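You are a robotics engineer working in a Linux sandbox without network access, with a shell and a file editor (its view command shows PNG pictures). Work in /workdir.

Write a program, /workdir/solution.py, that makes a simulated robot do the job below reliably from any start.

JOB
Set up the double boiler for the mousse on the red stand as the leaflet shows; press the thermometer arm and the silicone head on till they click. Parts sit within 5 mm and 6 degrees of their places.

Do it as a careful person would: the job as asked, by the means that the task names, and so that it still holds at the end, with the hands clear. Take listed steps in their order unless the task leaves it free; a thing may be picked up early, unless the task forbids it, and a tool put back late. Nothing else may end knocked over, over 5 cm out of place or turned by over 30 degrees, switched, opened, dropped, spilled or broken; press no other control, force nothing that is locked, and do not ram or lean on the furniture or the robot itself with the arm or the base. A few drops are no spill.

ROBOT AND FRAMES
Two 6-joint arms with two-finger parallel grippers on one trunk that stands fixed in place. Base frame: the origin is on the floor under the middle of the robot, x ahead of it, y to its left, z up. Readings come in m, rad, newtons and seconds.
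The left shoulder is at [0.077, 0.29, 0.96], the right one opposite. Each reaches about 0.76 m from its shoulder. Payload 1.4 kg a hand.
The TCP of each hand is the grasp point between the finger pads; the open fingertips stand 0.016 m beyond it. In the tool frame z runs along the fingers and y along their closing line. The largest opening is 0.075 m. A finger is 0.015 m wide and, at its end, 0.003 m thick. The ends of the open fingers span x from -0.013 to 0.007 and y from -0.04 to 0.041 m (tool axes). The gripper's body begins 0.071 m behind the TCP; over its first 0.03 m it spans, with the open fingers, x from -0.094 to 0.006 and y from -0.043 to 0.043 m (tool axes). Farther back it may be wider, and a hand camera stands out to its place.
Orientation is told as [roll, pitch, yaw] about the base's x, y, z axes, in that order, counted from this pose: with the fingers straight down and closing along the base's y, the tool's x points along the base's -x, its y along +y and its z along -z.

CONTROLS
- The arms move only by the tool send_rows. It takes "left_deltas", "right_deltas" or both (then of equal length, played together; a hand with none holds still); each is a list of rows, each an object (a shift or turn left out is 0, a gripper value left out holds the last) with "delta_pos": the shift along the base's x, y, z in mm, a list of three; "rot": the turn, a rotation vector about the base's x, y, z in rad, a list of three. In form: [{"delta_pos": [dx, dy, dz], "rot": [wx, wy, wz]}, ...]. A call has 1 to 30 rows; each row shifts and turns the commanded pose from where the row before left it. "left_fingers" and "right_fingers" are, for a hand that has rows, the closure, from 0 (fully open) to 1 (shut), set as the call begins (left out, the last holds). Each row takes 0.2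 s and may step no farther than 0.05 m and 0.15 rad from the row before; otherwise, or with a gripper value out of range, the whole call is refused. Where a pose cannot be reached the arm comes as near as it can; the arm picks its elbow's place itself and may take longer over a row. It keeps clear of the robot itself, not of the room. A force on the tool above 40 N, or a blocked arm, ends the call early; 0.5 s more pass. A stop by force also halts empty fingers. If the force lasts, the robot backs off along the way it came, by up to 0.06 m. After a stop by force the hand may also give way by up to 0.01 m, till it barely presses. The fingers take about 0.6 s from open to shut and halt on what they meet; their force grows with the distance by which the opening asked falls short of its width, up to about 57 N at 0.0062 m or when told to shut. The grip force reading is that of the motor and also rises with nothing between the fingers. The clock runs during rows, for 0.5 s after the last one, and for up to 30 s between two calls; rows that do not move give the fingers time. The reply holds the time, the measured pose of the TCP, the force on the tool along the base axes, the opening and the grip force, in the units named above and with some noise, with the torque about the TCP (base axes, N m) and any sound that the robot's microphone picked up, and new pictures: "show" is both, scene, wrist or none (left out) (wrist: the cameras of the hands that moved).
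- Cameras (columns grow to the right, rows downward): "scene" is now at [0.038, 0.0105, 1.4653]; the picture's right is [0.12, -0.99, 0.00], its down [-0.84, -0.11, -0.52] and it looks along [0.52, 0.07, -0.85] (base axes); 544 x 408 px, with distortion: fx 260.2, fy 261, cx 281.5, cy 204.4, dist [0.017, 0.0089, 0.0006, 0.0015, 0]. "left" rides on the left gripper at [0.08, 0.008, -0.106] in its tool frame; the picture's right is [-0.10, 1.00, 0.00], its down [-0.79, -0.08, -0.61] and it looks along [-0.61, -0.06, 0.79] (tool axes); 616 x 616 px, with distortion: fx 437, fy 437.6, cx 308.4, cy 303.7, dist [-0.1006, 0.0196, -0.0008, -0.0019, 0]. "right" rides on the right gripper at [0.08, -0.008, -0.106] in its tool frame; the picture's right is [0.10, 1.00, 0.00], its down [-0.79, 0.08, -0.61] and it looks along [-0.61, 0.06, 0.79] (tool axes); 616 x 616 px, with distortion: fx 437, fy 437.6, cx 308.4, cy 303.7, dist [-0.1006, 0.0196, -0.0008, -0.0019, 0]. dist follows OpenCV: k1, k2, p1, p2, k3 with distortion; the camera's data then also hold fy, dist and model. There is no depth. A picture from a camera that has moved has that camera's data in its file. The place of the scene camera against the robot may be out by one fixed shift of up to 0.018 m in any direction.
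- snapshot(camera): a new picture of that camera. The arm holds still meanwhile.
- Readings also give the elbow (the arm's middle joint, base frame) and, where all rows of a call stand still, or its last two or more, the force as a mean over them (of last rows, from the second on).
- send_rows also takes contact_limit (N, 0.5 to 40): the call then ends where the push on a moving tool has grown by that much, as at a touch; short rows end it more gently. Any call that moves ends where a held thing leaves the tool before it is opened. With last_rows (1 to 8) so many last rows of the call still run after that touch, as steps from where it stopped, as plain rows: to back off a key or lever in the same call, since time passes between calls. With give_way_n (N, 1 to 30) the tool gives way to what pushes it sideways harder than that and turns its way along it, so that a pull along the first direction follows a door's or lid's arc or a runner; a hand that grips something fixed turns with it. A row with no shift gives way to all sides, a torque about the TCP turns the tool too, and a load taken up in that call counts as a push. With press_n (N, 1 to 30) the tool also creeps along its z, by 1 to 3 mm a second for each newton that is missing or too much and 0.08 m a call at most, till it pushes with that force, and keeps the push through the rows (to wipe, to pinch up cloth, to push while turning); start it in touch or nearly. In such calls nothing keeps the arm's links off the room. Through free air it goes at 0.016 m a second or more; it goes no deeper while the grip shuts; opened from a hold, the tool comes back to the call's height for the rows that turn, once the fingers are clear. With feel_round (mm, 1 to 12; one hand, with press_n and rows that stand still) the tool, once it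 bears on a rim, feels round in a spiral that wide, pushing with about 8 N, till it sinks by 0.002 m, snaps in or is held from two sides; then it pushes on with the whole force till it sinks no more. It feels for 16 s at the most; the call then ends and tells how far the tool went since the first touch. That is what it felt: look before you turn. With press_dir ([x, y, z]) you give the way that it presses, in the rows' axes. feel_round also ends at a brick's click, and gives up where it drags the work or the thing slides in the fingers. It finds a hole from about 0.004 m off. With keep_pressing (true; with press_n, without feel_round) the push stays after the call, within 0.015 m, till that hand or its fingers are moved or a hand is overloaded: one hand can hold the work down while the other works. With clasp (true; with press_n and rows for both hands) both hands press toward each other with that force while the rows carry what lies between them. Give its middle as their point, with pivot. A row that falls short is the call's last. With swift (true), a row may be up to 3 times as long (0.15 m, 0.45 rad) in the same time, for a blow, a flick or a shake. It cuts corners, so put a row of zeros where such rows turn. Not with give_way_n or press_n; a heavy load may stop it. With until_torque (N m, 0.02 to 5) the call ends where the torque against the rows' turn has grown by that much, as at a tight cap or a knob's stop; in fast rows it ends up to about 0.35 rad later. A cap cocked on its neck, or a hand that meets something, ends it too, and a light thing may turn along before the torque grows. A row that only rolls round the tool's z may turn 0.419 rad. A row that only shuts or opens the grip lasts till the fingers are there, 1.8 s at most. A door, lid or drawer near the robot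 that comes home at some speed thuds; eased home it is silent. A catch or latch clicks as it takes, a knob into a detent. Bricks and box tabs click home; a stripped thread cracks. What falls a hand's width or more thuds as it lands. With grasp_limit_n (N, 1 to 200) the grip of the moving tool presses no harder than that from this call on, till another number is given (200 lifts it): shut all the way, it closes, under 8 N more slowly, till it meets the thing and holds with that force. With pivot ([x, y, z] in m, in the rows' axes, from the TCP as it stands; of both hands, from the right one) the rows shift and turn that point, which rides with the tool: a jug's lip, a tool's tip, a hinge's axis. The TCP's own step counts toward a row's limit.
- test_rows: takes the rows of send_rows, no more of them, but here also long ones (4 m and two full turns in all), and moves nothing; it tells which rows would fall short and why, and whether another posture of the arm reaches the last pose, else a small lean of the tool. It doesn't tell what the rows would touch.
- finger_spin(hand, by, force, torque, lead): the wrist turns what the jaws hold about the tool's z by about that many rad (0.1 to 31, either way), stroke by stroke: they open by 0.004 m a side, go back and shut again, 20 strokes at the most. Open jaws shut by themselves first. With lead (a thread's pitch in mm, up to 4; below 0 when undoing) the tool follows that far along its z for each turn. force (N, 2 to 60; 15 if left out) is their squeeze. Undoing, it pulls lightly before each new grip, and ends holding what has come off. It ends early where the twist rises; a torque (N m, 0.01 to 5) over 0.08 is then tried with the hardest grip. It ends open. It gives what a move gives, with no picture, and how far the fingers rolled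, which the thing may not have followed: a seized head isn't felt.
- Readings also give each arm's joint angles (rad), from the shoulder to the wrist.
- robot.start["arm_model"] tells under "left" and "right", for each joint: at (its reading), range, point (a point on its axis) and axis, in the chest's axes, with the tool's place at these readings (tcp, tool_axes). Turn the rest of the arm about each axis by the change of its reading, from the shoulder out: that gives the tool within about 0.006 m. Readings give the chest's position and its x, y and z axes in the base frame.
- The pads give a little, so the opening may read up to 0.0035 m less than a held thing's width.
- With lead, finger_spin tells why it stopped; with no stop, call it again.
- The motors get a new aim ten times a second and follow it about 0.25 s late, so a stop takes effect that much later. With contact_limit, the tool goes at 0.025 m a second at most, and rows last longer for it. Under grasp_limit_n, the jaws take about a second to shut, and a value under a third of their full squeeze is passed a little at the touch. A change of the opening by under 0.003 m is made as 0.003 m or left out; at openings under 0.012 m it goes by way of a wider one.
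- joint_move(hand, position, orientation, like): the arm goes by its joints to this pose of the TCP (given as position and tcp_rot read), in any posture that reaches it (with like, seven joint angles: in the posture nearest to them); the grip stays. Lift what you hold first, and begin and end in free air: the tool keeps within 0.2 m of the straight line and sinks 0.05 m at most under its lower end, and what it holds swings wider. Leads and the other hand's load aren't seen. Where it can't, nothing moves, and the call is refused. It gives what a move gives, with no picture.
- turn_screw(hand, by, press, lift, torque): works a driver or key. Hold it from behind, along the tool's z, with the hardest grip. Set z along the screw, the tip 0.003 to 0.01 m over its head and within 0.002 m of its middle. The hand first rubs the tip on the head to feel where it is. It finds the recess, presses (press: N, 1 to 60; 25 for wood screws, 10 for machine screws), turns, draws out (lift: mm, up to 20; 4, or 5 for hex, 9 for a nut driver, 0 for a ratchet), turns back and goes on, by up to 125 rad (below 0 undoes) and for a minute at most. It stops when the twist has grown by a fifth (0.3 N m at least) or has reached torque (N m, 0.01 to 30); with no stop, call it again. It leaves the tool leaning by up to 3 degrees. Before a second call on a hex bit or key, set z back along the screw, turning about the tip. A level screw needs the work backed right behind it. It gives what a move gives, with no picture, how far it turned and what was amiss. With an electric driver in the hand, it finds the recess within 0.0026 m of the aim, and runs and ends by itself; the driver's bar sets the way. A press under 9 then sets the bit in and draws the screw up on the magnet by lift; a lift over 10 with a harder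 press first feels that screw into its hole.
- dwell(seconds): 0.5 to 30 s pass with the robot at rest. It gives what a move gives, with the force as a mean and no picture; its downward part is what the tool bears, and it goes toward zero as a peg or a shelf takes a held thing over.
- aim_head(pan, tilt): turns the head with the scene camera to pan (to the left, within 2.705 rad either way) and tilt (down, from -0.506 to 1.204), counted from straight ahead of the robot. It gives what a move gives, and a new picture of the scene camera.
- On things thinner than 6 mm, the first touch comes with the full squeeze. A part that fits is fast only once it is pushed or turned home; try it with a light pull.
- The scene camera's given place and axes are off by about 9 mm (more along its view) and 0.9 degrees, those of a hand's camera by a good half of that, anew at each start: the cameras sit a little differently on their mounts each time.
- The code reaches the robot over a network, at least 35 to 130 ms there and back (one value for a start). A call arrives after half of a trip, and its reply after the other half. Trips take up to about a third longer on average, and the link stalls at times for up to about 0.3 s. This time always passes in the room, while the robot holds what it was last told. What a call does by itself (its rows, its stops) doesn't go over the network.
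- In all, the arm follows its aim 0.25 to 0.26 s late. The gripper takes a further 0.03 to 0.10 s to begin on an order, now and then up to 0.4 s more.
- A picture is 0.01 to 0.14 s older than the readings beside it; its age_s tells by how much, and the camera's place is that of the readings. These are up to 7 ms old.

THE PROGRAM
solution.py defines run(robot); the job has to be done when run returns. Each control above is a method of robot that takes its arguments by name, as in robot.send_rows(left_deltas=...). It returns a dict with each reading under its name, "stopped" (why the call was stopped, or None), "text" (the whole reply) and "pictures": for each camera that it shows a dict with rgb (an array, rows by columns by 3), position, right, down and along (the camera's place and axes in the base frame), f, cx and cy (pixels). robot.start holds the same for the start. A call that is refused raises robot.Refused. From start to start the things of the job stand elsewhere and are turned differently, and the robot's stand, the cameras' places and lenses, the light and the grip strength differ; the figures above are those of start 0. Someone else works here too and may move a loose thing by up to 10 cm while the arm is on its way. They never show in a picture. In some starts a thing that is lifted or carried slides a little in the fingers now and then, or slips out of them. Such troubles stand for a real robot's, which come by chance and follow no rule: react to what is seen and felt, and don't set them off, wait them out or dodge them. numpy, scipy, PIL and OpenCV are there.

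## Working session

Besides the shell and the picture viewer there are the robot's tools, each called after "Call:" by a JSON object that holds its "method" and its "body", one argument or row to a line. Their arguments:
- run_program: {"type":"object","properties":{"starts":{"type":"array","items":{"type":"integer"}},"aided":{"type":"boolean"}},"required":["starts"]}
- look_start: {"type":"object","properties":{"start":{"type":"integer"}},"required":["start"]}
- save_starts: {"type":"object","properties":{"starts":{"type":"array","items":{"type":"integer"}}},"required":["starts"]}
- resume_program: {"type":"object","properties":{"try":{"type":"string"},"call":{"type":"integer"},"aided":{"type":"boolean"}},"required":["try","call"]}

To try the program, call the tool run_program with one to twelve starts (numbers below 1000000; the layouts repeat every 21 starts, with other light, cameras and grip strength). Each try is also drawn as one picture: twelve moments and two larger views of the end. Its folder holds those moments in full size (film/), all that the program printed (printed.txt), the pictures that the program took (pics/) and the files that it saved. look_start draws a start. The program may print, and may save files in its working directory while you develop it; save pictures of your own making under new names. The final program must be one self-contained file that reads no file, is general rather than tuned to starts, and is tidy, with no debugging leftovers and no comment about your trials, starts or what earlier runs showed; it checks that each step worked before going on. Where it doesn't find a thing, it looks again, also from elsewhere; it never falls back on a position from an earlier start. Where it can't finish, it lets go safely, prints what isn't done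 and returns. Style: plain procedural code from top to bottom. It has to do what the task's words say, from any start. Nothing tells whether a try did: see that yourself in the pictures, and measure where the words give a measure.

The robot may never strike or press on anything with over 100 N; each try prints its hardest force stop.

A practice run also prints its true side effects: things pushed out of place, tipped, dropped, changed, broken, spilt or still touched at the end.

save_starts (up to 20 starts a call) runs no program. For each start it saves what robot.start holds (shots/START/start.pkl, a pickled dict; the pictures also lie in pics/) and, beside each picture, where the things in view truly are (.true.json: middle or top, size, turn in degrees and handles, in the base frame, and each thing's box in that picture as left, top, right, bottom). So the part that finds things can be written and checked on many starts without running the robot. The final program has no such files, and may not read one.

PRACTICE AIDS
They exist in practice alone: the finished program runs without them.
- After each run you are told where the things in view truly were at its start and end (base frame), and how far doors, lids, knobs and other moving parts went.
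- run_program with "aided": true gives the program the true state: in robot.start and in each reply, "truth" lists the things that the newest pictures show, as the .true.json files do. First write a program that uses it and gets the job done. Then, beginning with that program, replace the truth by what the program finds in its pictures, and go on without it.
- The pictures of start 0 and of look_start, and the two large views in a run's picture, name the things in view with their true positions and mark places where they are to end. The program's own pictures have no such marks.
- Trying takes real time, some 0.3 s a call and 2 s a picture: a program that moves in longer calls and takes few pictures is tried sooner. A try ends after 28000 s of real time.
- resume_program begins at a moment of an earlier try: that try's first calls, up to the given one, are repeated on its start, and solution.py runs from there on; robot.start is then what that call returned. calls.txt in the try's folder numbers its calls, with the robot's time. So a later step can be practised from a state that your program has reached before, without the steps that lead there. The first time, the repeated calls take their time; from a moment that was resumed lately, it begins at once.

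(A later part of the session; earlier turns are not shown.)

```bash
cd /workdir && cat src/30_state.py src/40_vision.py
```

```text
# ---------------------------------------------------------------- what is known, and how well

# An arm's 30 entries in the filter: per joint its zero, its chance error, its give under load
# and its backlash; then the shift of its camera on the mount.
ZERO, CHANCE, GIVE, BACKLASH, MOUNT = np.arange(30).reshape(5, 6)
CHANCE_SPREAD = np.array([1.0, 1.2, 1.5, 2, 2, 2]) / 1000
ARM_USUAL = np.r_[np.zeros(12), 0, 4, 4, 0, 0, 0, 2.5, 1, 0.3, 0.3, 1.2, 1.2, np.zeros(6)] / 1000
ARM_SPREAD = np.r_[17, 32, 38, 42, 22, 42, 1000 * CHANCE_SPREAD, 0.1, 3, 4, 15, 10, 10,
                   0.7, 0.7, 0.8, 1, 0.8, 0.8, 3, 3, 5.5, 6, 6, 6] / 1000
SCENE = np.arange(60, 66)
SCENE_SPREAD = np.array([8, 8, 12, 12, 12, 12]) / 1000


def new_world(robot):
    kinds = catalogue()
    w = SimpleNamespace(robot=robot, rng=np.random.default_rng(0), steps=leaflet_steps(), arms={}, things={},
                        surveyed=False, left_limit=0.42, grey={}, heard="")
    for i, hand in enumerate(SIDE):
        q = joints_for(hand, read_tool(robot.start, hand))
        mount = inverse(read_tool(robot.start, hand)) @ read_camera(robot.start["pictures"][hand])
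        w.arms[hand] = SimpleNamespace(at=30 * i, q=q, aim=q, slack=np.zeros(6), bias=np.zeros(6),
                                       friction=FRICTION.copy(), mount=mount, width=OPEN, held=None, grip=None)
    for i, name in enumerate(kinds):
        w.things[name] = SimpleNamespace(name=name, kind=kinds[name], at=66 + 6 * i + np.arange(6),
                                         pose=None, hand=None, placed=False, missed=0)
    w.x = np.r_[ARM_USUAL, ARM_USUAL, np.zeros(6 + 6 * len(kinds))]
    w.P = np.diag(np.r_[ARM_SPREAD, ARM_SPREAD, SCENE_SPREAD, np.ones(6 * len(kinds))] ** 2)
    take_readings(w, robot.start)
    return w


def read_tool(reply, hand):
    R = Rotation.from_euler("xyz", reply[hand + "_tcp_rot"]).as_matrix()
    return frame(reply[hand + "_position"], R @ np.diag([-1.0, 1, -1]))


def read_camera(shot):
    return frame(shot["position"], Rotation.from_matrix(np.c_[shot["right"], shot["down"], shot["along"]]).as_matrix())


def take_readings(w, reply):
    """Notes where the arms have got to; the farther an arm went, the more its chance errors are new."""
    w.heard += reply["text"]
    for hand, arm in w.arms.items():
        q = joints_for(hand, read_tool(reply, hand))
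        moved = np.maximum(np.abs(q - arm.q) - 0.001, 0)
        kept = np.exp(-np.minimum(moved / 0.03, 0.15) - np.linalg.norm(moved) / 0.6)
        i = arm.at + CHANCE
        w.x[i] *= kept
        w.P[i] *= kept[:, None]
        w.P[:, i] *= kept
        w.P[i, i] += (1 - kept ** 2) * CHANCE_SPREAD ** 2
        arm.slack = np.clip(arm.slack + (q - arm.q) / 0.003, -1, 1)
        arm.q, arm.width = q, reply[hand + "_width"]
    return reply


def weight_torque(hand, q):
    points, axes, T = joint_frames(hand, q)
    middles = np.vstack([(points[1:4] + points[2:5]) / 2, points[4], apply(T, [-0.04, 0, -0.09])])
    levers = np.einsum("jlk,jk->jl", middles - points[:, None], np.cross(axes, UP))
    return 9.81 * np.triu(levers, -1) @ LINK_MASS


def joint_error(w, hand, q, slack):
    x = w.x[w.arms[hand].at:]
    return x[ZERO] + x[CHANCE] + x[GIVE] * weight_torque(hand, q) - x[BACKLASH] * slack


def true_joints(w, hand):
    arm = w.arms[hand]
    return arm.q + joint_error(w, hand, arm.q, arm.slack)


def tool_pose(w, hand):
    return forward(hand, true_joints(w, hand))


def tool_sway(w, hand):
    """How the tool moves with each entry of the filter."""
    arm = w.arms[hand]
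    J = jacobian(hand, true_joints(w, hand), np.zeros(3))
    sway = np.zeros((6, len(w.x)))
    sway[:, arm.at:arm.at + 24] = np.hstack([J, J, J * weight_torque(hand, arm.q), -J * arm.slack])
    return sway


def camera_mount(w, hand):
    return w.arms[hand].mount @ twist(w.x[w.arms[hand].at + MOUNT])


def camera_pose(w, pic):
    if pic.camera == "scene":
        return pic.told @ twist(w.x[SCENE])
    return tool_pose(w, pic.camera) @ camera_mount(w, pic.camera)


def camera_sway(w, pic):
    on_hand = pic.camera in SIDE
    sway = tool_sway(w, pic.camera) if on_hand else np.zeros((6, len(w.x)))
    sway[:, w.arms[pic.camera].at + MOUNT if on_hand else SCENE] = adjoint(camera_pose(w, pic))
    return sway


def pose_of(w, thing):
    """A thing's frame in the room; that of a held thing is kept against the tool."""
    return tool_pose(w, thing.hand) @ thing.pose if thing.hand else thing.pose


def thing_sway(w, thing):
    sway = tool_sway(w, thing.hand) if thing.hand else np.zeros((6, len(w.x)))
    sway[:, thing.at] = adjoint(pose_of(w, thing))
    return sway


def known(w):
    return [thing for thing in w.things.values() if thing.pose is not None]


def doubt(T, about, axes, spread):
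    """The covariance of a frame that may shift along the axes and turn round them about a point."""
    A = adjoint(inverse(T) @ frame(about, axes))
    return A @ np.diag(np.square(spread)) @ A.T


def set_pose(w, thing, T, covariance, hand=None):
    thing.pose, thing.hand, thing.missed = T, hand, 0
    w.P[thing.at] = 0
    w.P[:, thing.at] = 0
    loosen(w, thing, covariance)


def loosen(w, thing, covariance):
    w.P[np.ix_(thing.at, thing.at)] += covariance


def correct(w, A, covariance, change, information):
    """The filter's step for a fit that moved a frame by `change`; A ties that frame to the entries."""
    PA = w.P @ A.T
    w.x += PA @ np.linalg.solve(covariance, change)
    w.P -= PA @ information @ np.linalg.solve(np.eye(6) + covariance @ information, PA.T)
    w.P = (w.P + w.P.T) / 2
    for thing in known(w):
        thing.pose = thing.pose @ twist(w.x[thing.at])
    w.x[SCENE[-1] + 1:] = 0


def goal_of(w, thing):
    base, T = w.steps[thing.name]
    return pose_of(w, w.things[base]) @ T


# ---------------------------------------------------------------- fitting outlines to pictures

WAYS = 12
BODY_ROW = 458


def tones(rgb):
    """Brightness, redness and blueness on a log scale, so that light and shade matter little."""
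    mix = np.array([[1 / 3, 1, -0.4], [1 / 3, -1, -0.4], [1 / 3, 0, 0.8]], np.float32)
    return np.log(cv2.GaussianBlur(np.asarray(rgb, np.float32), (0, 0), 0.7) + 25) @ mix


def edge_distances(image, usable):
    """For each direction of edge, every pixel's distance to the nearest such edge; and the picture's grain."""
    smooth = cv2.GaussianBlur(image, (0, 0), 0.7)
    gx, gy = cv2.Sobel(smooth, -1, 1, 0) / 8, cv2.Sobel(smooth, -1, 0, 1) / 8
    xx, yy, xy = (gx * gx).sum(2), (gy * gy).sum(2), (gx * gy).sum(2)
    strength, angle = np.sqrt(xx + yy), np.arctan2(2 * xy, xx - yy) / 2
    grain = max(np.percentile(strength[usable], 35), 0.002)
    gx, gy = [(50 * strength * f(angle) / grain).astype(np.int16) for f in (np.cos, np.sin)]
    edge = (cv2.Canny(gx, gy, 110, 180, L2gradient=True) > 0) & usable
    maps = [~(edge & (np.abs(np.cos(angle - k * np.pi / WAYS)) > np.cos(0.3))) for k in range(WAYS)]
    return np.stack([cv2.distanceTransform(m.astype(np.uint8), cv2.DIST_L2, 3) for m in maps]), grain


def study(shot, camera):
    image = tones(shot["rgb"])[:None if camera == "scene" else BODY_ROW]
    far, grain = edge_distances(image, np.ones(image.shape[:2], bool))
    return SimpleNamespace(camera=camera, image=image, far=far, grain=grain, told=read_camera(shot), dist=shot["dist"],
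                           focal=np.array([shot["f"], shot["fy"]]), centre=np.array([shot["cx"], shot["cy"]]))


def photograph(w, *cameras):
    """Pictures of the scene camera or of the hands' cameras, taken at rest together with fresh readings."""
    still = {("left" if camera == "scene" else camera) + "_deltas": [{"delta_pos": [0, 0, 0]}] for camera in cameras}
    reply = take_readings(w, w.robot.send_rows(show="scene" if "scene" in cameras else "wrist", **still))
    return [study(reply["pictures"][camera], camera) for camera in cameras]


def project(pic, points):
    z = np.maximum(points[..., 2], 1e-3)
    x, y = points[..., 0] / z, points[..., 1] / z
    r = np.minimum(x * x + y * y, 3)
    k1, k2, p1, p2 = pic.dist[:4]
    scale = 1 + r * (k1 + k2 * r)
    return np.stack([x * scale + 2 * p1 * x * y + p2 * (r + 2 * x * x),
                     y * scale + 2 * p2 * x * y + p1 * (r + 2 * y * y)], -1) * pic.focal + pic.centre


def behind(hulls, eye, points, grow, hollow=False):
    """Which points the hulls hide from the eye; a hollow one does not hide what is in it."""
    hidden = np.zeros(len(points), bool)
    for faces in hulls:
        a, b = faces[:, :3] @ eye + faces[:, 3] - grow, points @ faces[:, :3].T + faces[:, 3] - grow
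        i = np.flatnonzero(~((a > 0) & (b > 0)).any(1) & ((b > 0).any(1) | (not hollow)))
        share = a / (a - b[i] + 1e-12)
        hidden[i] |= np.where(a > 0, share, 0).max(1) < np.where(b[i] > 0, share, 1).min(1)
    return hidden


def blockers(w, pic, but=None):
    """The things, fingers and arms that may stand in a camera's way, in its frame."""
    to_camera = inverse(camera_pose(w, pic))
    shapes = [(thing.kind, to_camera @ pose_of(w, thing)) for thing in known(w)
              if thing is not but and not thing.kind.glass]
    balls = []
    for hand, arm in w.arms.items():
        shapes.append((finger_shape(round(arm.width, 3)), to_camera @ tool_pose(w, hand)))
        if hand != pic.camera:
            balls.append(arm_balls(hand, true_joints(w, hand), tool_balls(hand, OPEN)[:23]))
    balls = np.vstack(balls)
    return shapes, np.c_[apply(to_camera, balls[:, :3]), balls[:, 3]]


def in_sight(pic, points, blocking=((), np.zeros((0, 4)))):
    pixels = project(pic, points)
    seen = (points[:, 2] > 0.02) & (pixels > 4).all(1) & (pixels < np.array(pic.image.shape[1::-1]) - 5).all(1)
    rays = unit(points)
    for shape, T in blocking[0]:
        near = seen & (np.linalg.norm(np.cross(rays, apply(T, shape.middle)), axis=1) < shape.radius + 0.06)
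        seen[near] = ~behind(shape.screens, inverse(T)[:3, 3], apply(inverse(T), points[near]), 0.0007, shape.vessel)
    middles, radii = blocking[1][:, :3], blocking[1][:, 3]
    along = rays @ middles.T
    covered = (along > 0) & (along < np.linalg.norm(points, axis=1)[:, None])
    return seen & ~(covered & ((middles ** 2).sum(1) - along ** 2 < radii ** 2)).any(1)


def showing(shape, eye):
    """The edge samples that show from a place in the shape's frame; inner edges count for less than the outline."""
    edges = shape.edges
    toward = unit(eye - edges[:, :3])
    first, second = (toward * edges[:, 6:9]).sum(1), (toward * edges[:, 9:12]).sum(1)
    outline = (first > 0) != (second > 0)
    keep = outline | ((edges[:, 12] > 0) & (first > 0.12) & (second > 0.12))
    edges = edges[keep]
    edges[~outline[keep], 13] *= 0.4
    return edges[~behind(shape.hulls, eye, edges[:, :3], -0.0004)]


def imaged(pic, edges, T):
    """Pixels, normals and lengths of edge samples, and how the pixels move with the frame."""
    points = apply(T, edges[:, :3])
    pixels = project(pic, points)
    D = np.stack([(project(pic, points + 1e-5 * T[:3, k]) - pixels) / 1e-5 for k in range(3)], -1)
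    along = np.einsum("nij,nj->ni", D, edges[:, 3:6])
    moves = np.concatenate([D, np.cross(edges[:, None, :3], D)], 2)
    return pixels, unit(along) @ [[0, 1], [-1, 0]], np.linalg.norm(along, axis=1) * edges[:, 13], moves


def telling(normals, lengths, moves, covariance):
    """Shares of the samples in a score: those that alone pin some motion down count for more."""
    J = np.einsum("ni,nij->nj", normals, moves)
    lever = lengths * (J @ np.linalg.inv(J.T @ (J * lengths[:, None]) / 300 + np.linalg.inv(covariance)) * J).sum(1)
    return 0.6 * lengths / lengths.sum() + 0.4 * lever / lever.sum()


def rough_fit(rng, pic, edges, T, covariance):
    """Searches the likely frames for the one whose outline lies nearest to edges of the same direction."""
    pixels, normals, lengths, moves = imaged(pic, edges, T)
    k = np.searchsorted(np.cumsum(telling(normals, lengths, moves, covariance)), (np.arange(160) + 0.5) / 160)
    way = np.round(np.arctan2(normals[k, 1], normals[k, 0]) / np.pi * WAYS).astype(int) % WAYS
    L = np.linalg.cholesky(covariance)
    _, reach, modes = np.linalg.svd((moves[k] @ L).reshape(-1, 6) / np.sqrt(len(k)), full_matrices=False)
    L = L @ modes.T
    shifts = (moves[k] @ L).reshape(-1, 6).T
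    tries = rng.normal(size=(int(np.clip(100 * reach[0], 300, 2000)), 6)) * (reach > reach[0] / 4)
    slack = max(reach[0] / 5, 1.5)
    while True:
        at = (pixels[k] + 0.5 + (tries @ shifts).reshape(len(tries), -1, 2)).astype(int)
        far = pic.far[way, np.clip(at[..., 1], 0, pic.far.shape[1] - 1), np.clip(at[..., 0], 0, pic.far.shape[2] - 1)]
        score = (1 / (1 + (far / max(slack, 1.2)) ** 2)).mean(1) - 0.003 * (tries ** 2).sum(1)
        tries = np.repeat(tries[np.argsort(-score)[:30]], 12, 0)
        if slack < 0.5:
            return T @ twist(L @ tries[0])
        tries[1:] += rng.normal(size=tries[1:].shape) * np.minimum(0.6 * slack / (reach + 1e-9), 0.6)
        slack *= 0.8


def nearest_edges(pic, pixels, normals, reach):
    """How far along each normal the likeliest edge lies; far out where there is none."""
    steps = np.arange(-reach - 1, reach + 1.01, 0.5)
    profile = 0
    for aside in (-1.5, 0, 1.5):
        at = ((pixels + aside * normals @ [[0, 1], [-1, 0]])[:, None] + steps[:, None] * normals[:, None]).astype("f4")
        profile = profile + cv2.remap(pic.image, at, None, cv2.INTER_CUBIC, borderMode=cv2.BORDER_REPLICATE) / 3
    slope = np.linalg.norm(profile[:, 2:] - profile[:, :-2], axis=2)
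    a, b, c, steps = slope[:, :-2], slope[:, 1:-1], slope[:, 2:], steps[2:-2]
    merit = ((b >= a) & (b > c) & (b > 2.5 * pic.grain)) * np.sqrt(b) / (1 + (2 * steps / reach) ** 2)
    best = np.arange(len(pixels)), merit.argmax(1)
    a, b, c = a[best], b[best], c[best]
    return np.where(merit[best] > 0, steps[best[1]] + 0.25 * (a - c) / np.minimum(a - 2 * b + c, -1e-9), 99)


def fine_fit(pic, edges, T, expected, covariance):
    """Draws an outline onto the edges beside it; gives the frame, the share that matches and what was learnt."""
    prior = np.linalg.inv(covariance)
    for reach in (4, 3, 2, 2):
        pixels, normals, lengths, moves = imaged(pic, edges, T)
        J = np.einsum("ni,nij->nj", normals, moves)
        offsets = nearest_edges(pic, pixels, normals, reach)
        step, change = np.zeros(6), untwist(inverse(expected) @ T)
        for _ in range(4):
            weighted = J.T * lengths / 10 / (1 + ((offsets - J @ step) / (0.35 * reach)) ** 2) ** 2
            step = np.linalg.solve(weighted @ J + prior, weighted @ offsets - prior @ change)
        T = T @ twist(step)
    change = untwist(inverse(expected) @ T)
    match = telling(normals, lengths, moves, covariance) @ np.clip(1.6 - np.abs(offsets - J @ step), 0, 1)
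    return SimpleNamespace(T=T, change=change, match=match, information=weighted @ J, length=lengths.sum(),
                           surprise=change @ prior @ change)


def fit(rng, pic, shape, expected, covariance, blocking=((), np.zeros((0, 4))), tries=2, least=0.25):
    """The best fit of a shape near an expected frame (camera axes), or None if too little of it is in sight."""
    def sighted(T):
        edges = showing(shape, inverse(T)[:3, 3])
        seen = in_sight(pic, apply(T, edges[:, :3]), blocking)
        return edges[seen], edges[seen, 13].sum() / edges[:, 13].sum()

    edges, share = sighted(expected)
    if share < least:
        return None
    fits = [(fine_fit(pic, edges, expected, expected, covariance), share)]
    for _ in range(tries):
        if max(found.match for found, _ in fits) > 0.9:
            break
        T = rough_fit(rng, pic, edges, expected, covariance)
        there, share = sighted(T)
        if share > 0.7 * least:
            fits.append((fine_fit(pic, there, rough_fit(rng, pic, there, T, covariance / 9), expected, covariance), share))
    best, best.share = max(fits, key=lambda pair: pair[0].match - 0.004 * pair[0].surprise)
    return best


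def sighting(w, pic, thing, leeway=0, **options):
    """Fits a thing where the filter expects it, with more leeway if given."""
    pose, camera = pose_of(w, thing), camera_pose(w, pic)
    A = adjoint(inverse(pose)) @ (thing_sway(w, thing) - camera_sway(w, pic))
    middle = apply(pose, thing.kind.middle)
    blur = np.linalg.norm(middle - camera[:3, 3]) * 0.35 / pic.focal[0]
    axes = turn_onto(UP, unit(middle - camera[:3, 3]))
    spread = [blur, blur, blur * (2 + 0.12 / thing.kind.radius)] + [0.001 + blur / thing.kind.radius] * 3
    covariance = A @ w.P @ A.T + doubt(pose, middle, axes, spread) + leeway
    found = fit(w.rng, pic, thing.kind, inverse(camera) @ pose, covariance, blockers(w, pic, thing), **options)
    if found:
        found.A, found.covariance = A, covariance
    return found


def observe(w, pic, thing, leeway=None, **options):
    """Takes a picture's word on a thing: True if it is seen, False if it is not there, None if out of sight.

    With leeway, the thing is taken to have moved within it if it then fits clearly better.
    """
    found = sighting(w, pic, thing, **options)
    if found is None:
        return None
    if leeway is not None and (found.match < 0.88 or found.surprise > 15):
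        moved = sighting(w, pic, thing, leeway, **options)
        if moved.match > max(thing.kind.match, found.match + 0.07 - 0.003 * found.surprise) and moved.surprise < 35:
            found = moved
            loosen(w, thing, leeway)
    if found.match < thing.kind.match or found.surprise > 35:
        return False
    correct(w, found.A, found.covariance, found.change, found.information)
    return True


def observe_fingers(w, pic):
    """Learns from the outline of the fingers how a hand's camera sits on its mount."""
    arm = w.arms[pic.camera]
    mount = camera_mount(w, pic.camera)
    A = np.zeros((6, len(w.x)))
    A[:, arm.at + MOUNT] = -adjoint(mount)
    covariance = A @ w.P @ A.T + np.diag([0.0003] * 3 + [0.006] * 3) ** 2
    found = fit(w.rng, pic, finger_shape(round(arm.width, 3)), inverse(mount), covariance, tries=8)
    if found and found.match > 0.6:
        correct(w, A, covariance, found.change, found.information)
        return True
    return False
```

```bash
cd /workdir && cat src/50_plan.py src/60_motion.py
```

```text
# ---------------------------------------------------------------- keeping clear

@lru_cache(maxsize=None)
def tool_balls(hand, width):
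    """Balls (x, y, z, radius) that cover the gripper and its camera, in the tool's frame."""
    balls = [(92, 9 * SIDE[hand], -121, 23), (55, 0, -121, 9), (20, 0, -121, 9)]
    balls += [(-44, 0, z, 34) for z in (-115, -140, -166, -190)]
    balls += [(x, y, -85, 18) for x in (-81, -56, -32, -7) for y in (-35, -12, 12, 35)]
    for z in (14.3, 9, 2, -5, -13, -22, -32, -44, -58):
        front, back, inner, outer = [np.interp(z, FINGER[:, 0], column) for column in FINGER.T[1:]]
        for share in np.linspace(0, 1, int((front - back) / 12) + 3):
            r = max(1.7, (outer - inner) / 2 * (1 - 0.5 * share))
            x = front - r + share * (back - front + 2 * r)
            balls += [(x, side * (500 * width + inner + r), z, r) for side in (1, -1)]
    return np.array(balls) / 1000


def load_balls(thing, in_tool):
    return np.c_[apply(in_tool, thing.kind.points), np.zeros(len(thing.kind.points))]


def moving_balls(w, hand):
    arm = w.arms[hand]
    balls = tool_balls(hand, arm.width)
    return np.vstack([balls, load_balls(arm.held, arm.held.pose)]) if arm.held else balls


def arm_balls(hand, q, on_tool):
    """Balls that cover the arm's links, followed by those on the tool, in the room."""
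    (_, shoulder, elbow, wrist, centre, _), axes, T = joint_frames(hand, q)
    crook = elbow + rz(-SIDE[hand] * q[0]) @ ry(q[1] + q[2]) @ [-0.06, 0, 0.03]
    middles = np.vstack([np.linspace(shoulder, elbow, 6)[3:], np.linspace(crook, wrist, 6),
                         centre + 0.062 * SIDE[hand] * axes[4], apply(T, on_tool[:, :3])])
    return np.c_[middles, np.r_[[0.05] * 3, [0.042] * 7, on_tool[:, 3]]]


def gather(solids):
    frames = np.array([T for T, _ in solids])
    return frames[:, :3, :3], frames[:, None, :3, 3], np.array([sizes for _, sizes in solids]).T[:, :, None]


def distances(room, points):
    """How far each point is from the nearest solid; below zero inside one."""
    axes, middles, (half_x, half_y, half_z, corner, wall, padding) = room
    local = np.abs((points - middles) @ axes)
    x, y, z = local[..., 0] - half_x + corner, local[..., 1] - half_y + corner, local[..., 2] - half_z
    flat = np.sqrt(np.maximum(x, 0) ** 2 + np.maximum(y, 0) ** 2) + np.minimum(np.maximum(x, y), 0) - corner
    flat = np.maximum(flat, -flat - wall)
    d = np.sqrt(np.maximum(flat, 0) ** 2 + np.maximum(z, 0) ** 2) + np.minimum(np.maximum(flat, z), 0)
    return (d - padding).min(0)


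def solids_of(w, things):
    return [(pose @ T, sizes) for thing in things for pose in [pose_of(w, thing)] for T, sizes in thing.kind.solids]


def table_solid(rise=0.0):
    return box(2000, 3000, 0, 1000 * (TABLE + rise), 1100)


def surroundings(w, hand, skip=(), sink=0.0):
    """All that a hand has to keep clear of. Flat supports count as lower by `sink`: fingertips work close to them.

    The hands stay over the stretch that the things take up, since the room to the left of it is not surveyed.
    """
    solids = solids_of(w, [thing for thing in known(w) if thing.hand != hand and thing.name not in skip])
    solids.append(table_solid(0 if w.surveyed else 0.15))
    solids = [(shifted(T, -sink * UP) if min(sizes[:2]) > 0.028 and sizes[4] > 1 else T, sizes) for T, sizes in solids]
    limit = 1000 * w.left_limit
    solids += [box(520, 840, 0, 900, -100), drum(60, 0, 1600), drum(55, 0, 1010, 60, 300), drum(55, 0, 1010, 60, -300),
               box(3000, 200, 0, 2000, 0, limit + 100), box(500, 200, 900, 1080, 0, limit + 50)]
    other = OTHER[hand]
    q = true_joints(w, other)
    solids += [(frame(ball[:3]), np.array([0, 0, 0, 0, 10, ball[3] + 0.015]))
               for ball in arm_balls(other, q, tool_balls(other, OPEN)[:7])]
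    T, sizes = box(125, 140, -110, 28, -44)
    return gather(solids + [(forward(other, q) @ T, sizes)])


def clearance(room, hand, q, on_tool):
    balls = arm_balls(hand, q, on_tool)
    return (distances(room, balls[:, :3]) - balls[:, 3]).min()


def joint_range(w, hand):
    """The joints' ranges in true angles."""
    error = w.x[w.arms[hand].at + ZERO] + [0, 0.02, 0.02, 0, 0, 0]
    return LOWEST + np.where(np.arange(6) == 2, np.maximum(error, 0), error), HIGHEST + error


def strain(w, hand, q):
    """A cost that grows toward the ends of the joints' ranges and is endless beyond them."""
    lowest, highest = joint_range(w, hand)
    spare = np.minimum(q - lowest, highest - q)
    cost = np.exp(-np.maximum(spare, 0) / [0.1, 0.1, 0.25, 0.08, 0.2, 0.08]) @ [2, 2, 4, 2, 2, 2]
    return np.where(spare.min(-1) > 0, cost, np.inf)


def within_range(w, hand, T):
    """Joint angles that bring the TCP to a frame's place; where the ranges forbid its turn, the tool leans."""
    lowest, highest = joint_range(w, hand)
    exact = joints_for(hand, T)
    q = np.clip(exact, lowest, highest)
    weights = np.array([1, 1, 1, 0.03, 0.03, 0.03])
    for _ in range(0 if np.array_equal(q, exact) else 8):
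        now = forward(hand, q)
        error = np.r_[T[:3, 3] - now[:3, 3], untwist(T @ inverse(now))[3:]] * weights
        J = jacobian(hand, q) * weights[:, None] * ((q > lowest) & (q < highest))
        q = np.clip(q + np.linalg.solve(J.T @ J + 1e-3 * np.eye(6), J.T @ error), lowest, highest)
    return q


def route(w, hand, goal):
    """Joint angles, one set a row, that lead to the goal round all that is known; slow where the way is narrow."""
    arm = w.arms[hand]
    room, balls, start = surroundings(w, hand), moving_balls(w, hand), true_joints(w, hand)
    ends = np.array([forward(hand, q)[:3, 3] for q in (start, goal)])
    end_gaps = np.array([clearance(room, hand, q, balls) for q in (start, goal)]) - 0.003
    level = arm.held.pose[:3, 2] if arm.held and arm.held.kind.vessel else None
    tilt = 0 if level is None else 0.15 + max(np.arccos(min(forward(hand, q)[2, :3] @ level, 1)) for q in (start, goal))

    def gap_at(q, margin):
        T, gap = forward(hand, q), clearance(room, hand, q, balls)
        need = min(margin, (end_gaps + 8 * margin * np.linalg.norm(T[:3, 3] - ends, axis=1)).min())
        return gap if gap >= need and (level is None or T[2, :3] @ level > np.cos(tilt)) else None

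    def leg(a, b, margin):
        rows, share = [], 0.0
        while share < 1:
            q = a + share * (b - a)
            gap = gap_at(q, margin)
            if gap is None:
                return None
            ahead = arm_balls(hand, q + 0.001 * (b - a), balls) - arm_balls(hand, q, balls)
            speed = 1000 * np.linalg.norm(ahead, axis=1).max()
            spin = np.linalg.norm(jacobian(hand, q)[3:] @ (b - a))
            share += 1 / max(speed / np.clip(0.6 * gap, 0.012, 0.045), spin / 0.13, np.abs(b - a).max() / 0.16, 1)
            rows.append(a + min(share, 1) * (b - a))
        return rows

    for margin, count in [(0.03, 0), (0.03, 40), (0.022, 80), (0.012, 120)]:
        nodes = [start, goal]
        for i in range(count):
            T = forward(hand, start + [0, 1, w.rng.random()][i % 3] * (goal - start))
            if level is not None:
                T = turned(T, turn_onto(T[:3, :3] @ level, UP), T[:3, 3])
            aside = w.rng.normal([-0.02, 0], 0.06) * min(i // 6 / 5, 1.5)
            q = within_range(w, hand, shifted(T, [*aside, w.rng.uniform(0.02, 0.2)]))
            if gap_at(q, margin) is not None:
                nodes.append(q)
        nodes = np.array(nodes)
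        lengths = np.linalg.norm((nodes[:, None] - nodes) * [1, 1, 1, 0.6, 0.5, 0.4], axis=2) + 0.05
        legs = {}
        while len(legs) < 250:
            before = dijkstra(lengths, indices=0, return_predecessors=True)[1]
            if before[1] < 0:
                break
            pairs = [(before[1], 1)]
            while pairs[0][0]:
                pairs.insert(0, (before[pairs[0][0]], pairs[0][0]))
            for a, b in pairs:
                if (a, b) not in legs:
                    legs[a, b] = leg(nodes[a], nodes[b], margin)
                if legs[a, b] is None:
                    lengths[a, b] = lengths[b, a] = 0
                    break
            else:
                return sum([legs[pair] for pair in pairs], [])
    raise Setback(f"no free way for the {hand} hand")


# ---------------------------------------------------------------- choosing a grip

HOVER = 0.035


def alike(thing):
    """The turns about its z that leave a thing looking the same."""
    return np.array([frame(R=rz(2 * np.pi * i / thing.kind.turns)) for i in range(thing.kind.turns)])


def raised(frames, by):
    frames = frames.copy()
    frames[..., 2, 3] += by
    return frames


def work_rooms(w, thing):
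    """What each hand has to keep clear of when it handles a thing while the other hand is out of the way."""
    rooms = {}
    for hand in SIDE:
        other = w.arms[OTHER[hand]]
        q, other.q = other.q, parked(OTHER[hand])
        rooms[hand] = surroundings(w, hand, [thing.name], sink=0.008)
        other.q = q
    return rooms


def parked(hand):
    return joints_for(hand, frame([0.36, 0.31 * SIDE[hand], 1.06], ry(np.pi - 0.6)))


def holds(w, rooms, thing, pose, rise, choices, least=0.002):
    """For each choice of hand and grip, the best way to have the thing so at a pose: its cost and the tool's frame."""
    poses = pose @ alike(thing)
    found = {}
    for hand, i in choices:
        grip = thing.kind.grips[i]
        tools = poses @ grip.tool
        q = joints_for(hand, tools)
        costs = np.maximum(strain(w, hand, q), strain(w, hand, joints_for(hand, raised(tools, rise))))
        costs += 0.1 * q[:, 5] ** 2 + 0.3 * (q[:, 4] - np.pi / 2) ** 2 + 6 * tools[:, 2, 1] ** 2
        best = 1e3
        for k in np.argsort(costs):
            if costs[k] >= best:
                break
            gap = clearance(rooms[hand], hand, q[k], tool_balls(hand, grip.width + 0.008))
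            cost = costs[k] + 10 * np.exp(-max(gap, 0) / 0.004)
            if gap > least and cost < best:
                best = cost
                found[hand, i] = SimpleNamespace(cost=cost + grip.cost / 2, pose=poses[k], gap=gap)
    return found


def cheapest(first, second):
    """The choice of hand and grip that serves best at both ends, and its cost."""
    costs = {choice: first[choice].cost + second[choice].cost for choice in first if choice in second}
    choice = min(costs, key=costs.get, default=None)
    return choice, costs.get(choice, np.inf)


def lying(kind, rest, yaw, x, y, floor=TABLE):
    """The frame of a thing that lies on a level floor with its middle over x, y."""
    R = rz(yaw) @ ry(np.radians(rest))
    middle = R @ kind.middle
    return frame([x - middle[0], y - middle[1], floor - (kind.edges[:, :3] @ R[2]).min()], R)


def free_poses(w, thing, count):
    """Poses in which a thing could be laid down on bare table, between things that stand on it."""
    others = gather(solids_of(w, [other for other in known(w) if other is not thing]))
    poses = []
    for _ in range(30 * count):
        pose = lying(thing.kind, thing.kind.rests[0], w.rng.uniform(-np.pi, np.pi),
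                     w.rng.uniform(0.25, 0.65), w.rng.uniform(-0.4, 0.45))
        points = apply(pose, thing.kind.points)
        inside = (points[:, :2] @ w.table[:, :2].T + w.table[:, 2]).max() < 0
        if inside and distances(others, points * [1, 1, 0] + TABLE * UP).min() > 0.01:
            poses.append(pose)
            if len(poses) == count:
                break
    return poses


def choose_move(w, thing):
    """Hand, grip and the thing's frames at both ends: to its place if one grip serves, else to a stop on the way."""
    rooms = work_rooms(w, thing)
    choices = [(hand, i) for hand in SIDE for i in range(len(thing.kind.grips))]
    picks = holds(w, rooms, thing, thing.pose, 0.015, choices) or holds(w, rooms, thing, thing.pose, 0, choices, -0.003)
    puts = holds(w, rooms, thing, goal_of(w, thing), thing.kind.lead + 0.01, choices)
    if not picks or not puts:
        raise Setback(f"no grip reaches the {thing.name}" + (" in its place" if picks else ""))
    choice, best = cheapest(picks, puts)
    end, final = puts.get(choice), True
    detour = 3
    bound = detour + 3 + min(way.cost for way in picks.values()) + min(way.cost for way in puts.values())
    if best > bound:
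        few = [sorted(ways, key=lambda c: ways[c].cost) for ways in (picks, puts)]
        for pose in free_poses(w, thing, 300):
            tried = [ways[:3] + [ways[i] for i in w.rng.integers(len(ways), size=6)] for ways in few]
            stops = holds(w, rooms, thing, pose, 0.015, tried[0])
            first, cost = cheapest(picks, stops)
            if cost + detour < best:
                cost += detour + cheapest(holds(w, rooms, thing, pose, 0.03, tried[1], 0.006), puts)[1]
                if cost < best:
                    choice, best, end, final = first, cost, stops[first], False
    if choice is None:
        raise Setback(f"no way to bring the {thing.name} to its place")
    return SimpleNamespace(hand=choice[0], grip=thing.kind.grips[choice[1]], final=final, cost=best, stop=end.pose,
                           pick_turn=inverse(thing.pose) @ picks[choice].pose,
                           put_turn=inverse(goal_of(w, thing)) @ end.pose)


# ---------------------------------------------------------------- moving the soft arms

def load_lead(w, hand, q, push, carried):
    """How far the motors' aim must lie off a posture to carry the held thing and to push down by `push` newtons."""
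    arm, T = w.arms[hand], forward(hand, q)
    if not arm.held:
        return -push * jacobian(hand, q, apply(T, 0.015 * UP))[2] / STIFFNESS
    middle, foot = apply(T @ arm.held.pose, [arm.held.kind.middle, np.zeros(3)])
    weight = 9.81 * arm.held.kind.mass * carried
    return (weight * jacobian(hand, q, middle)[2] - push * jacobian(hand, q, foot)[2]) / STIFFNESS


def drive(w, hand, path, push=0.0, carried=1.0, **options):
    """Takes an arm through true joint angles, each joint led by what its friction asks. False if it was stopped."""
    arm = w.arms[hand]
    last, way, slack, aims = true_joints(w, hand), np.zeros(6), arm.slack, [arm.aim]
    free_run = np.maximum(0.003 - w.x[arm.at + BACKLASH], 0.001)
    for q, force in zip(path, np.broadcast_to(push, len(path))):
        way = np.clip(way + (q - last) / 0.0022, -1, 1)
        slack = np.clip(slack + (q - last) / free_run, -1, 1)
        lead = arm.bias + arm.friction * way + load_lead(w, hand, q, force, carried)
        aim = np.clip(q - joint_error(w, hand, q, slack) + lead, LOWEST - [0, 0, 0.12, 0.045, 0.05, 0.05], HIGHEST + 0.04)
        step = untwist(inverse(forward(hand, aims[-1])) @ forward(hand, aim))
        pieces = int(max(np.linalg.norm(step[:3]) / 0.047, np.linalg.norm(step[3:]) / 0.143)) + 1
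        aims += list(np.linspace(aims[-1], aim, pieces + 1)[1:])
        last = q
    frames = [forward(hand, aim) for aim in aims]
    rows = [{"delta_pos": (1000 * (b - a)[:3, 3]).tolist(), "rot": untwist(b @ inverse(a))[3:].tolist()}
            for a, b in zip(frames, frames[1:])]
    for i in range(0, len(rows), 30):
        reply = take_readings(w, w.robot.send_rows(**{hand + "_deltas": rows[i:i + 30]}, **options))
        if reply["stopped"] or "out of reach" in reply["text"]:
            arm.aim = arm.q
            return False
    arm.aim, arm.way = aims[-1], way
    return True


def drive_freely(w, hand, path, **options):
    """A move through free air; where it ends tells how the joints' friction is hereabouts."""
    arm = w.arms[hand]
    if not drive(w, hand, path + path[-1:], **options):
        return False
    short = np.clip(path[-1] - true_joints(w, hand), -0.03, 0.03)
    arm.bias = np.clip(arm.bias + 0.35 * short, -0.08, 0.08)
    arm.friction = np.clip(arm.friction + 0.2 * short * arm.way, 0.6 * FRICTION, 2 * FRICTION)
    return True


def line(w, hand, T, step=0.008):
    """Joint angles along the straight way to a tool frame."""
    now = tool_pose(w, hand)
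    change = untwist(inverse(now) @ T)
    count = int(max(np.linalg.norm(change[:3]) / step, np.linalg.norm(change[3:]) / (8 * step))) + 1
    return [within_range(w, hand, now @ twist(change * (i + 1) / count)) for i in range(count)]


def miss(w, hand, T, point):
    """How far a point of the tool is from where the frame T would have it."""
    return apply(tool_pose(w, hand), point) - apply(T, point)


def settle(w, hand, T, point, play, tries=8):
    """Nudges the tool toward a frame until a point on it is within `play` of its place sideways."""
    goal = within_range(w, hand, T)
    for i in range(tries):
        off = miss(w, hand, T, point)
        turn = np.linalg.norm(untwist(inverse(forward(hand, goal)) @ tool_pose(w, hand))[3:])
        if max(np.linalg.norm(off[:2]) / play, abs(off[2]) / (play + 0.001), turn / (0.01 + 5 * play)) < 1 + i / tries:
            return True
        if not drive_freely(w, hand, line(w, hand, T)):
            return False
    return np.linalg.norm(miss(w, hand, T, point)) < 3 * play + 0.001


def closure(hand, width):
    return {hand + "_fingers": float(np.clip(1 - width / OPEN, 0, 1))}


def check_hold(w, hand):
    arm = w.arms[hand]
    if arm.held and arm.width < min(arm.grip.width - 0.002, 0.6 * arm.hold_width):
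        thing, arm.held = arm.held, None
        set_pose(w, thing, pose_of(w, thing), 0)
        thing.missed = True
        raise Setback(f"the {thing.name} slipped out of the fingers")


def travel(w, hand, goal, **options):
    """Takes an arm to a posture round all obstacles; the other arm makes room first if it has to."""
    other = OTHER[hand]
    far_off = np.abs(true_joints(w, other) - parked(other)).max() > 0.2
    for _ in range(3):
        try:
            path = route(w, hand, goal)
        except Setback:
            if not far_off or w.arms[other].held:
                raise
            far_off = False
            drive_freely(w, other, route(w, other, parked(other)))
            continue
        arrived = drive_freely(w, hand, path, **options)
        check_hold(w, hand)
        if arrived:
            return
    raise Setback(f"the {hand} arm was stopped on its way")


def park(w, hand):
    if np.abs(true_joints(w, hand) - parked(hand)).max() > 0.2:
        travel(w, hand, parked(hand))


def viewpoints(w, hand, point, distance, slant, liking=None, but=None):
    """The best posture from which a hand's camera has a free view of a point, and its cost.

    distance and slant (from straight above) are ranges; liking adds a cost by direction and posture.
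    """
    count = 2500
    around, slant = w.rng.uniform(-np.pi, np.pi, count), w.rng.uniform(*slant, count)
    turns = Rotation.from_euler("ZYZ", np.c_[around, np.pi - slant, w.rng.uniform(-np.pi, np.pi, count)]).as_matrix()
    rays, cameras = turns[:, :, 2], np.tile(np.eye(4), (count, 1, 1))
    cameras[:, :3, :3] = turns @ rx(-0.3)
    cameras[:, :3, 3] = point - rays * w.rng.uniform(*distance, (count, 1))
    q = joints_for(hand, cameras @ inverse(camera_mount(w, hand)))
    costs = strain(w, hand, q) + 0.4 * np.linalg.norm(q - true_joints(w, hand), axis=1)
    costs += liking(rays, q) if liking else 0
    room, sight = surroundings(w, hand), surroundings(w, hand, ["bowl", but])
    for k in np.argsort(costs)[:400]:
        if np.isfinite(costs[k]) and clearance(room, hand, q[k], tool_balls(hand, OPEN)) > 0.035:
            way = np.linspace(point - 0.03 * rays[k], cameras[k, :3, 3], 40)
            if not w.surveyed or distances(sight, way).min() > 0.004:
                return q[k], costs[k]
    return None, np.inf


def look(w, hands, point, distance, slant, **options):
    """Takes the best placed of the hands to where it sees a point, and gives its picture (None if there is none)."""
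    views = {hand: viewpoints(w, hand, point, distance, slant, **options) for hand in hands}
    hand = min(views, key=lambda h: views[h][1])
    if views[hand][0] is None:
        return None
    travel(w, hand, views[hand][0], **closure(hand, OPEN))
    return photograph(w, hand)[0]
```

```bash
cd /workdir && cat dev/t6.py dev/log.py dev/r.py dev/s.py dev/ed.py dev/mk.sh; ls runs shots
```

```text
def run(robot):
    w = new_world(robot)
    for hand in SIDE:
        observe_fingers(w, study(robot.start["pictures"][hand], hand))
    for hand in SIDE:
        park(w, hand)
    pic = photograph(w, "scene")[0]
    for t in LOG[-1]['truth']:
        if t['name'] in ('pot stand','double boiler leaflet'):
            T=frame([*t['centre'][:2],TABLE],rz(np.radians(t['yaw']+90)))
            set_pose(w,w.things[t['name'].split()[-1]],T,np.diag([.008,.008,.0005,.001,.001,.03])**2)
    stand=w.things['stand']
    observe(w,pic,stand)
    if w.things['leaflet'].pose is None: w.things['leaflet'].pose=shifted(stand.pose,[.24,0,0])
    for hand in SIDE:
        been=[]
        for i in range(4):
            liking=(lambda rays,q: -1.5*np.minimum(np.linalg.norm(q[:,None]-np.array(been),axis=2).min(1),2)) if been else None
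            pic=look(w,[hand],apply(stand.pose,[0,0,.03]),(.3,.42),(.2,1.0) if been else (.2,.6),liking=liking)
            been.append(w.arms[hand].q)
            if pic:
                if i==0: observe_fingers(w,pic)
                observe(w,pic,stand,tries=4)
        for x,y in [(-.15,.11),(-.15,.34),(.1,.34),(.1,.15)]:
            pic=look(w,[hand],apply(stand.pose,[x,y*SIDE[hand],0]),(.36,.42),(0,.7),liking=lambda rays,q: 6*rays[:,2]+.5*q[:,5]**2)
            if pic: observe(w,pic,stand)
        park(w,hand)
    say(stand.pose[:3,3]*1000,w.x[:66]*1000)

# ==== development logging
import pickle as _pk, time as _tm, traceback as _tb
np.set_printoptions(precision=1, suppress=True, linewidth=220)
LOG = []; EV = []; _W = []; NPIC = [0]
def say(*a): print(f"[{len(LOG)-1} t{LOG[-1]['t']:.0f} p{NPIC[0]-1}]", *a, file=_OUT, flush=True)
def _snap():
    if not _W: return None
    w = _W[0]
    return dict(x=w.x.copy(), P=w.P.copy(), things={t.name: (t.pose, t.hand, t.placed) for t in w.things.values()}, arms={h: dict(q=a.q, slack=a.slack, width=a.width) for h, a in w.arms.items()},
                misc={k: getattr(w, k, None) for k in ('surveyed', 'left_limit', 'table', 'grey')})
class _Robot:
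    def __init__(s, r): s.r = r; s.start = r.start; s.Refused = r.Refused; LOG.append({k: v for k, v in r.start.items() if k != 'pictures'})
    def __getattr__(s, n):
        def f(**k):
            r = getattr(s.r, n)(**k); e = dict(r); e['call'] = (n, k); e['pictures'] = {}
            for c, p in r['pictures'].items():
                e['pictures'][c] = {**p, 'rgb': cv2.imencode('.png', p['rgb'])[1]}; NPIC[0] += 1
            LOG.append(e)
            odd = [l for l in r['text'].split('\n') if l.split(':')[0] not in r or 'sound' in l]
            if r['stopped'] or odd: say('REPLY', r['stopped'], odd)
            return r
        return f
def _wrap(name, after=None, before=None):
    if name not in globals(): return
    g = globals()[name]
    def f(*a, **k):
        b = before(*a, **k) if before else None
        r = g(*a, **k)
        if after: after(r, b, *a, **k)
        return r
    globals()[name] = f
_wrap('new_world', lambda r, b, *a: _W.append(r))
_wrap('photograph', lambda r, b, *a: LOG[-1].update(state=_snap()))
_wrap('sighting', lambda r, b, w, pic, t, leeway=0, **k: r and (EV.append((NPIC[0]-1, t.name, r.T, r.match)), say(f"   see {pic.camera} {t.name} m{r.match:.2f} s{r.surprise:.0f} sh{r.share:.2f}", 'wide' * (np.ndim(leeway) > 0), pose_of(w, t)[:3, :3] @ r.change[:3] * 1000, np.degrees(r.change[3:]))))
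_wrap('observe_fingers', lambda r, b, w, pic: say('fingers', pic.camera, r, w.x[w.arms[pic.camera].at + MOUNT] * 1000))
_wrap('settle', lambda r, b, w, h, T, p, play, *a, **k: say(f'   settle {r} n{len(LOG)-b}', miss(w, h, T, p) * 1000, 'bias', w.arms[h].bias * 1000), lambda *a, **k: len(LOG))
_wrap('choose_move', lambda r, b, w, t, *a, **k: say('MOVE', t.name, r.hand, f'final {r.final} cost {r.cost:.1f} grip', r.grip.centre * 1000, 'from', t.pose[:3, 3] * 1000, 'to', r.stop[:3, 3] * 1000, 'q', np.degrees(joints_for(r.hand, t.pose @ r.pick_turn @ r.grip.tool)).round(), np.degrees(joints_for(r.hand, r.stop @ r.grip.tool)).round()))
_init = Setback.__init__
Setback.__init__ = lambda s, *a: (_init(s, *a), say('SETBACK', *a))[0]
_run = run
def run(robot):
    global _OUT
    _OUT = open('trace.txt', 'w'); t0 = _tm.process_time()
    try: _run(_Robot(robot))
    finally:
        say('END cpu', round(_tm.process_time() - t0))
        _pk.dump(dict(log=LOG, ev=EV, end=_snap()), open('dev.pkl', 'wb'))
from s import *
def rundir(run):
    a=str(run).split('_');return sorted(glob.glob('/workdir/runs/%s_start%s'%('%03d'%int(a[0]) if a[0] else '*',a[1] if a[1:] else '*')))[-1]
def load(run):
    D=pickle.load(open(rundir(run)+'/dev.pkl','rb'));D['pics']=[(r,c,p) for r in D['log'][1:] for c,p in r['pictures'].items()];return D
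def shot(p): return {**p,'rgb':cv2.imdecode(p['rgb'],1)}
KINDS=catalogue()
def overlay(p,cam,items,txt='',zoom=None,size=616):
    p=shot(p);pic=SimpleNamespace(dist=p['dist'],focal=np.array([p['f'],p['fy']]),centre=np.array([p['cx'],p['cy']]))
    U=[project(pic,apply(T,showing(KINDS[n] if isinstance(n,str) else n,inverse(T)[:3,3])[:,:3])) for n,T,_ in items]
    z,o=size/616,np.zeros(2)
    if zoom is not None and U:
        u=np.clip(U[zoom],0,615);z=np.clip(size*.8/(np.ptp(u,axis=0).max()+1),z,4);o=np.clip((u.min(0)+u.max(0))/2-size/2/z,0,616-size/z)
    m=cv2.warpAffine((255*(p['rgb']/255.)**.7).astype('u1'),np.array([[z,0,-z*o[0]],[0,z,-z*o[1]]]),(size,size),flags=cv2.INTER_CUBIC)
    for u,(n,T,q) in zip(U,items):
        for v in (u-o)*z: cv2.circle(m,tuple((np.clip(v,-99,999)*16).astype(int)),10,(0,255,0) if q>.55 else (255,0,255),-1,cv2.LINE_AA,4)
    m=np.ascontiguousarray(m if cam=='scene' else m[::-1,::-1]);cv2.putText(m,txt,(5,20),0,.6,(255,255,0),2);return m
def world_at(D,state):
    r=D['log'][0];start={**r,'pictures':{}};w0={}
    for h in SIDE:
        r2,c,p=[x for x in D['pics'] if x[1]==h][0];T=read_tool(r,h)@inverse(read_tool(r2,h))@read_camera(p);start['pictures'][h]=dict(position=T[:3,3],right=T[:3,0],down=T[:3,1],along=T[:3,2])
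    globals()['catalogue']=lambda:KINDS;import s;s.catalogue=catalogue
    w=new_world(SimpleNamespace(start=start));restore(w,state);return w
def restore(w,st,things=True):
    w.x[:66]=st['x'][:66];w.P[:66]=0;w.P[:,:66]=0;w.P[:66,:66]=st['P'][:66,:66]
    for h,a in st['arms'].items(): w.arms[h].__dict__.update(a)
    if things:
        w.P=st['P'].copy();w.__dict__.update(st['misc'])
        for n,v in st['things'].items():
            t=w.things[n];t.pose,t.hand,t.placed=v
            if t.hand: w.arms[t.hand].held=t
if __name__=='__main__':
    D=load(sys.argv[1]);ims=[];a=sys.argv[3:]+[None]*3
    for i in eval(sys.argv[2]):
        r,c,p=D['pics'][i];it={}
        for e in D['ev']:
            if e[0]==i and (e[1] not in it or e[3]>it[e[1]][2]): it[e[1]]=e[1:]
        k=[j for j,n in enumerate(it) if a[2] and n.endswith(a[2])]
        ims.append(overlay(p,c,list(it.values()) if a[2]!='raw' else [],f'{i} {c}',zoom=k[0] if k else None,size=int(a[1] or 400)))
    grid(ims,int(a[0] or 4))
import glob,sys,pickle,time
sys.path.insert(0,'/workdir/dev')
for _f in sorted(glob.glob('/workdir/src/*.py')): exec(compile(open(_f).read(),_f,'exec'))
from tab import truth
from mont import pics,grid
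np.set_printoptions(precision=2,suppress=True,linewidth=200)
NAME={'pot stand':'stand','small steel pot':'pot','small glass bowl':'bowl','yolk cup':'cup','chocolate chunk':'chunk','thermometer arm':'thermometer arm','dial thermometer':'thermometer','spatula handle':'spatula handle','silicone head':'silicone head','beech spatula':'beech spatula','utensil rest':'rest','chocolate platter':'platter','double boiler leaflet':'leaflet'}
def truepose(k,t):
    y=np.radians(t['yaw']);R=rz(y+np.pi/2);mid=np.array([0,0,t['size'][2]/2])
    if k in('spatula handle','silicone head','beech spatula'): R=R@ry(np.radians(t['tilt']))
    if k=='thermometer arm': mid[1]=.0385
    if k=='thermometer': R=rz(y)@ry(np.radians(t['tilt']))
    return frame(t['centre']-R@mid,R)
def true_world(s):
    w=new_world(SimpleNamespace(start=pickle.load(open(f'/workdir/shots/{s}/start.pkl','rb'))));n=0
    for t in truth(s):
        k=NAME.get(t['name'])
        if k=='chunk': n+=1;k=f'chunk {n}'
        if k: w.things[k].pose=truepose(k,t)
    if w.things['leaflet'].pose is None: w.things['leaflet'].pose=shifted(w.things['stand'].pose,[.245,0,0])
    w.surveyed=True;P=np.vstack([apply(t.pose,t.kind.points) for t in known(w)]);w.left_limit=max(.42,P[:,1].max()+.02);w.table=ConvexHull(P[:,:2]).equations
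    for h in SIDE: w.arms[h].q=parked(h)
    return w
def ed(f,*pairs):
    import glob
    f=glob.glob('/workdir/src/'+f+'*')[0] if f[0].isdigit() else '/workdir/'+f
    s=open(f).read()
    for a,b in zip(pairs[::2],pairs[1::2]):
        if isinstance(a,tuple):
            i=s.index(a[0]);j=s.index(a[1],i+1) if a[1] else len(s);s=s[:i]+b+s[j:]
        else:
            assert s.count(a)==1,(f,s.count(a),a);s=s.replace(a,b)
    open(f,'w').write(s)
#!/bin/bash
# mk.sh final | mk.sh [extra dev files]
cd /workdir
if [ "$1" = final ]; then cat src/*.py > solution.py; else cat src/*.py "$@" dev/log.py > solution.py; fi
python3 -c "exec(open('solution.py').read())" && wc -l solution.py
runs:
002_start1
004_start1
005_start1
006_start1
007_start0
007_start6
008_start16
008_start3
008_start7
009_start3
010_start3
011_start0
011_start5
012_start0

shots:
0
1
10
11
12
13
14
15
16
17
18
19
2
20
21
22
3
4
5
6
7
8
9
```

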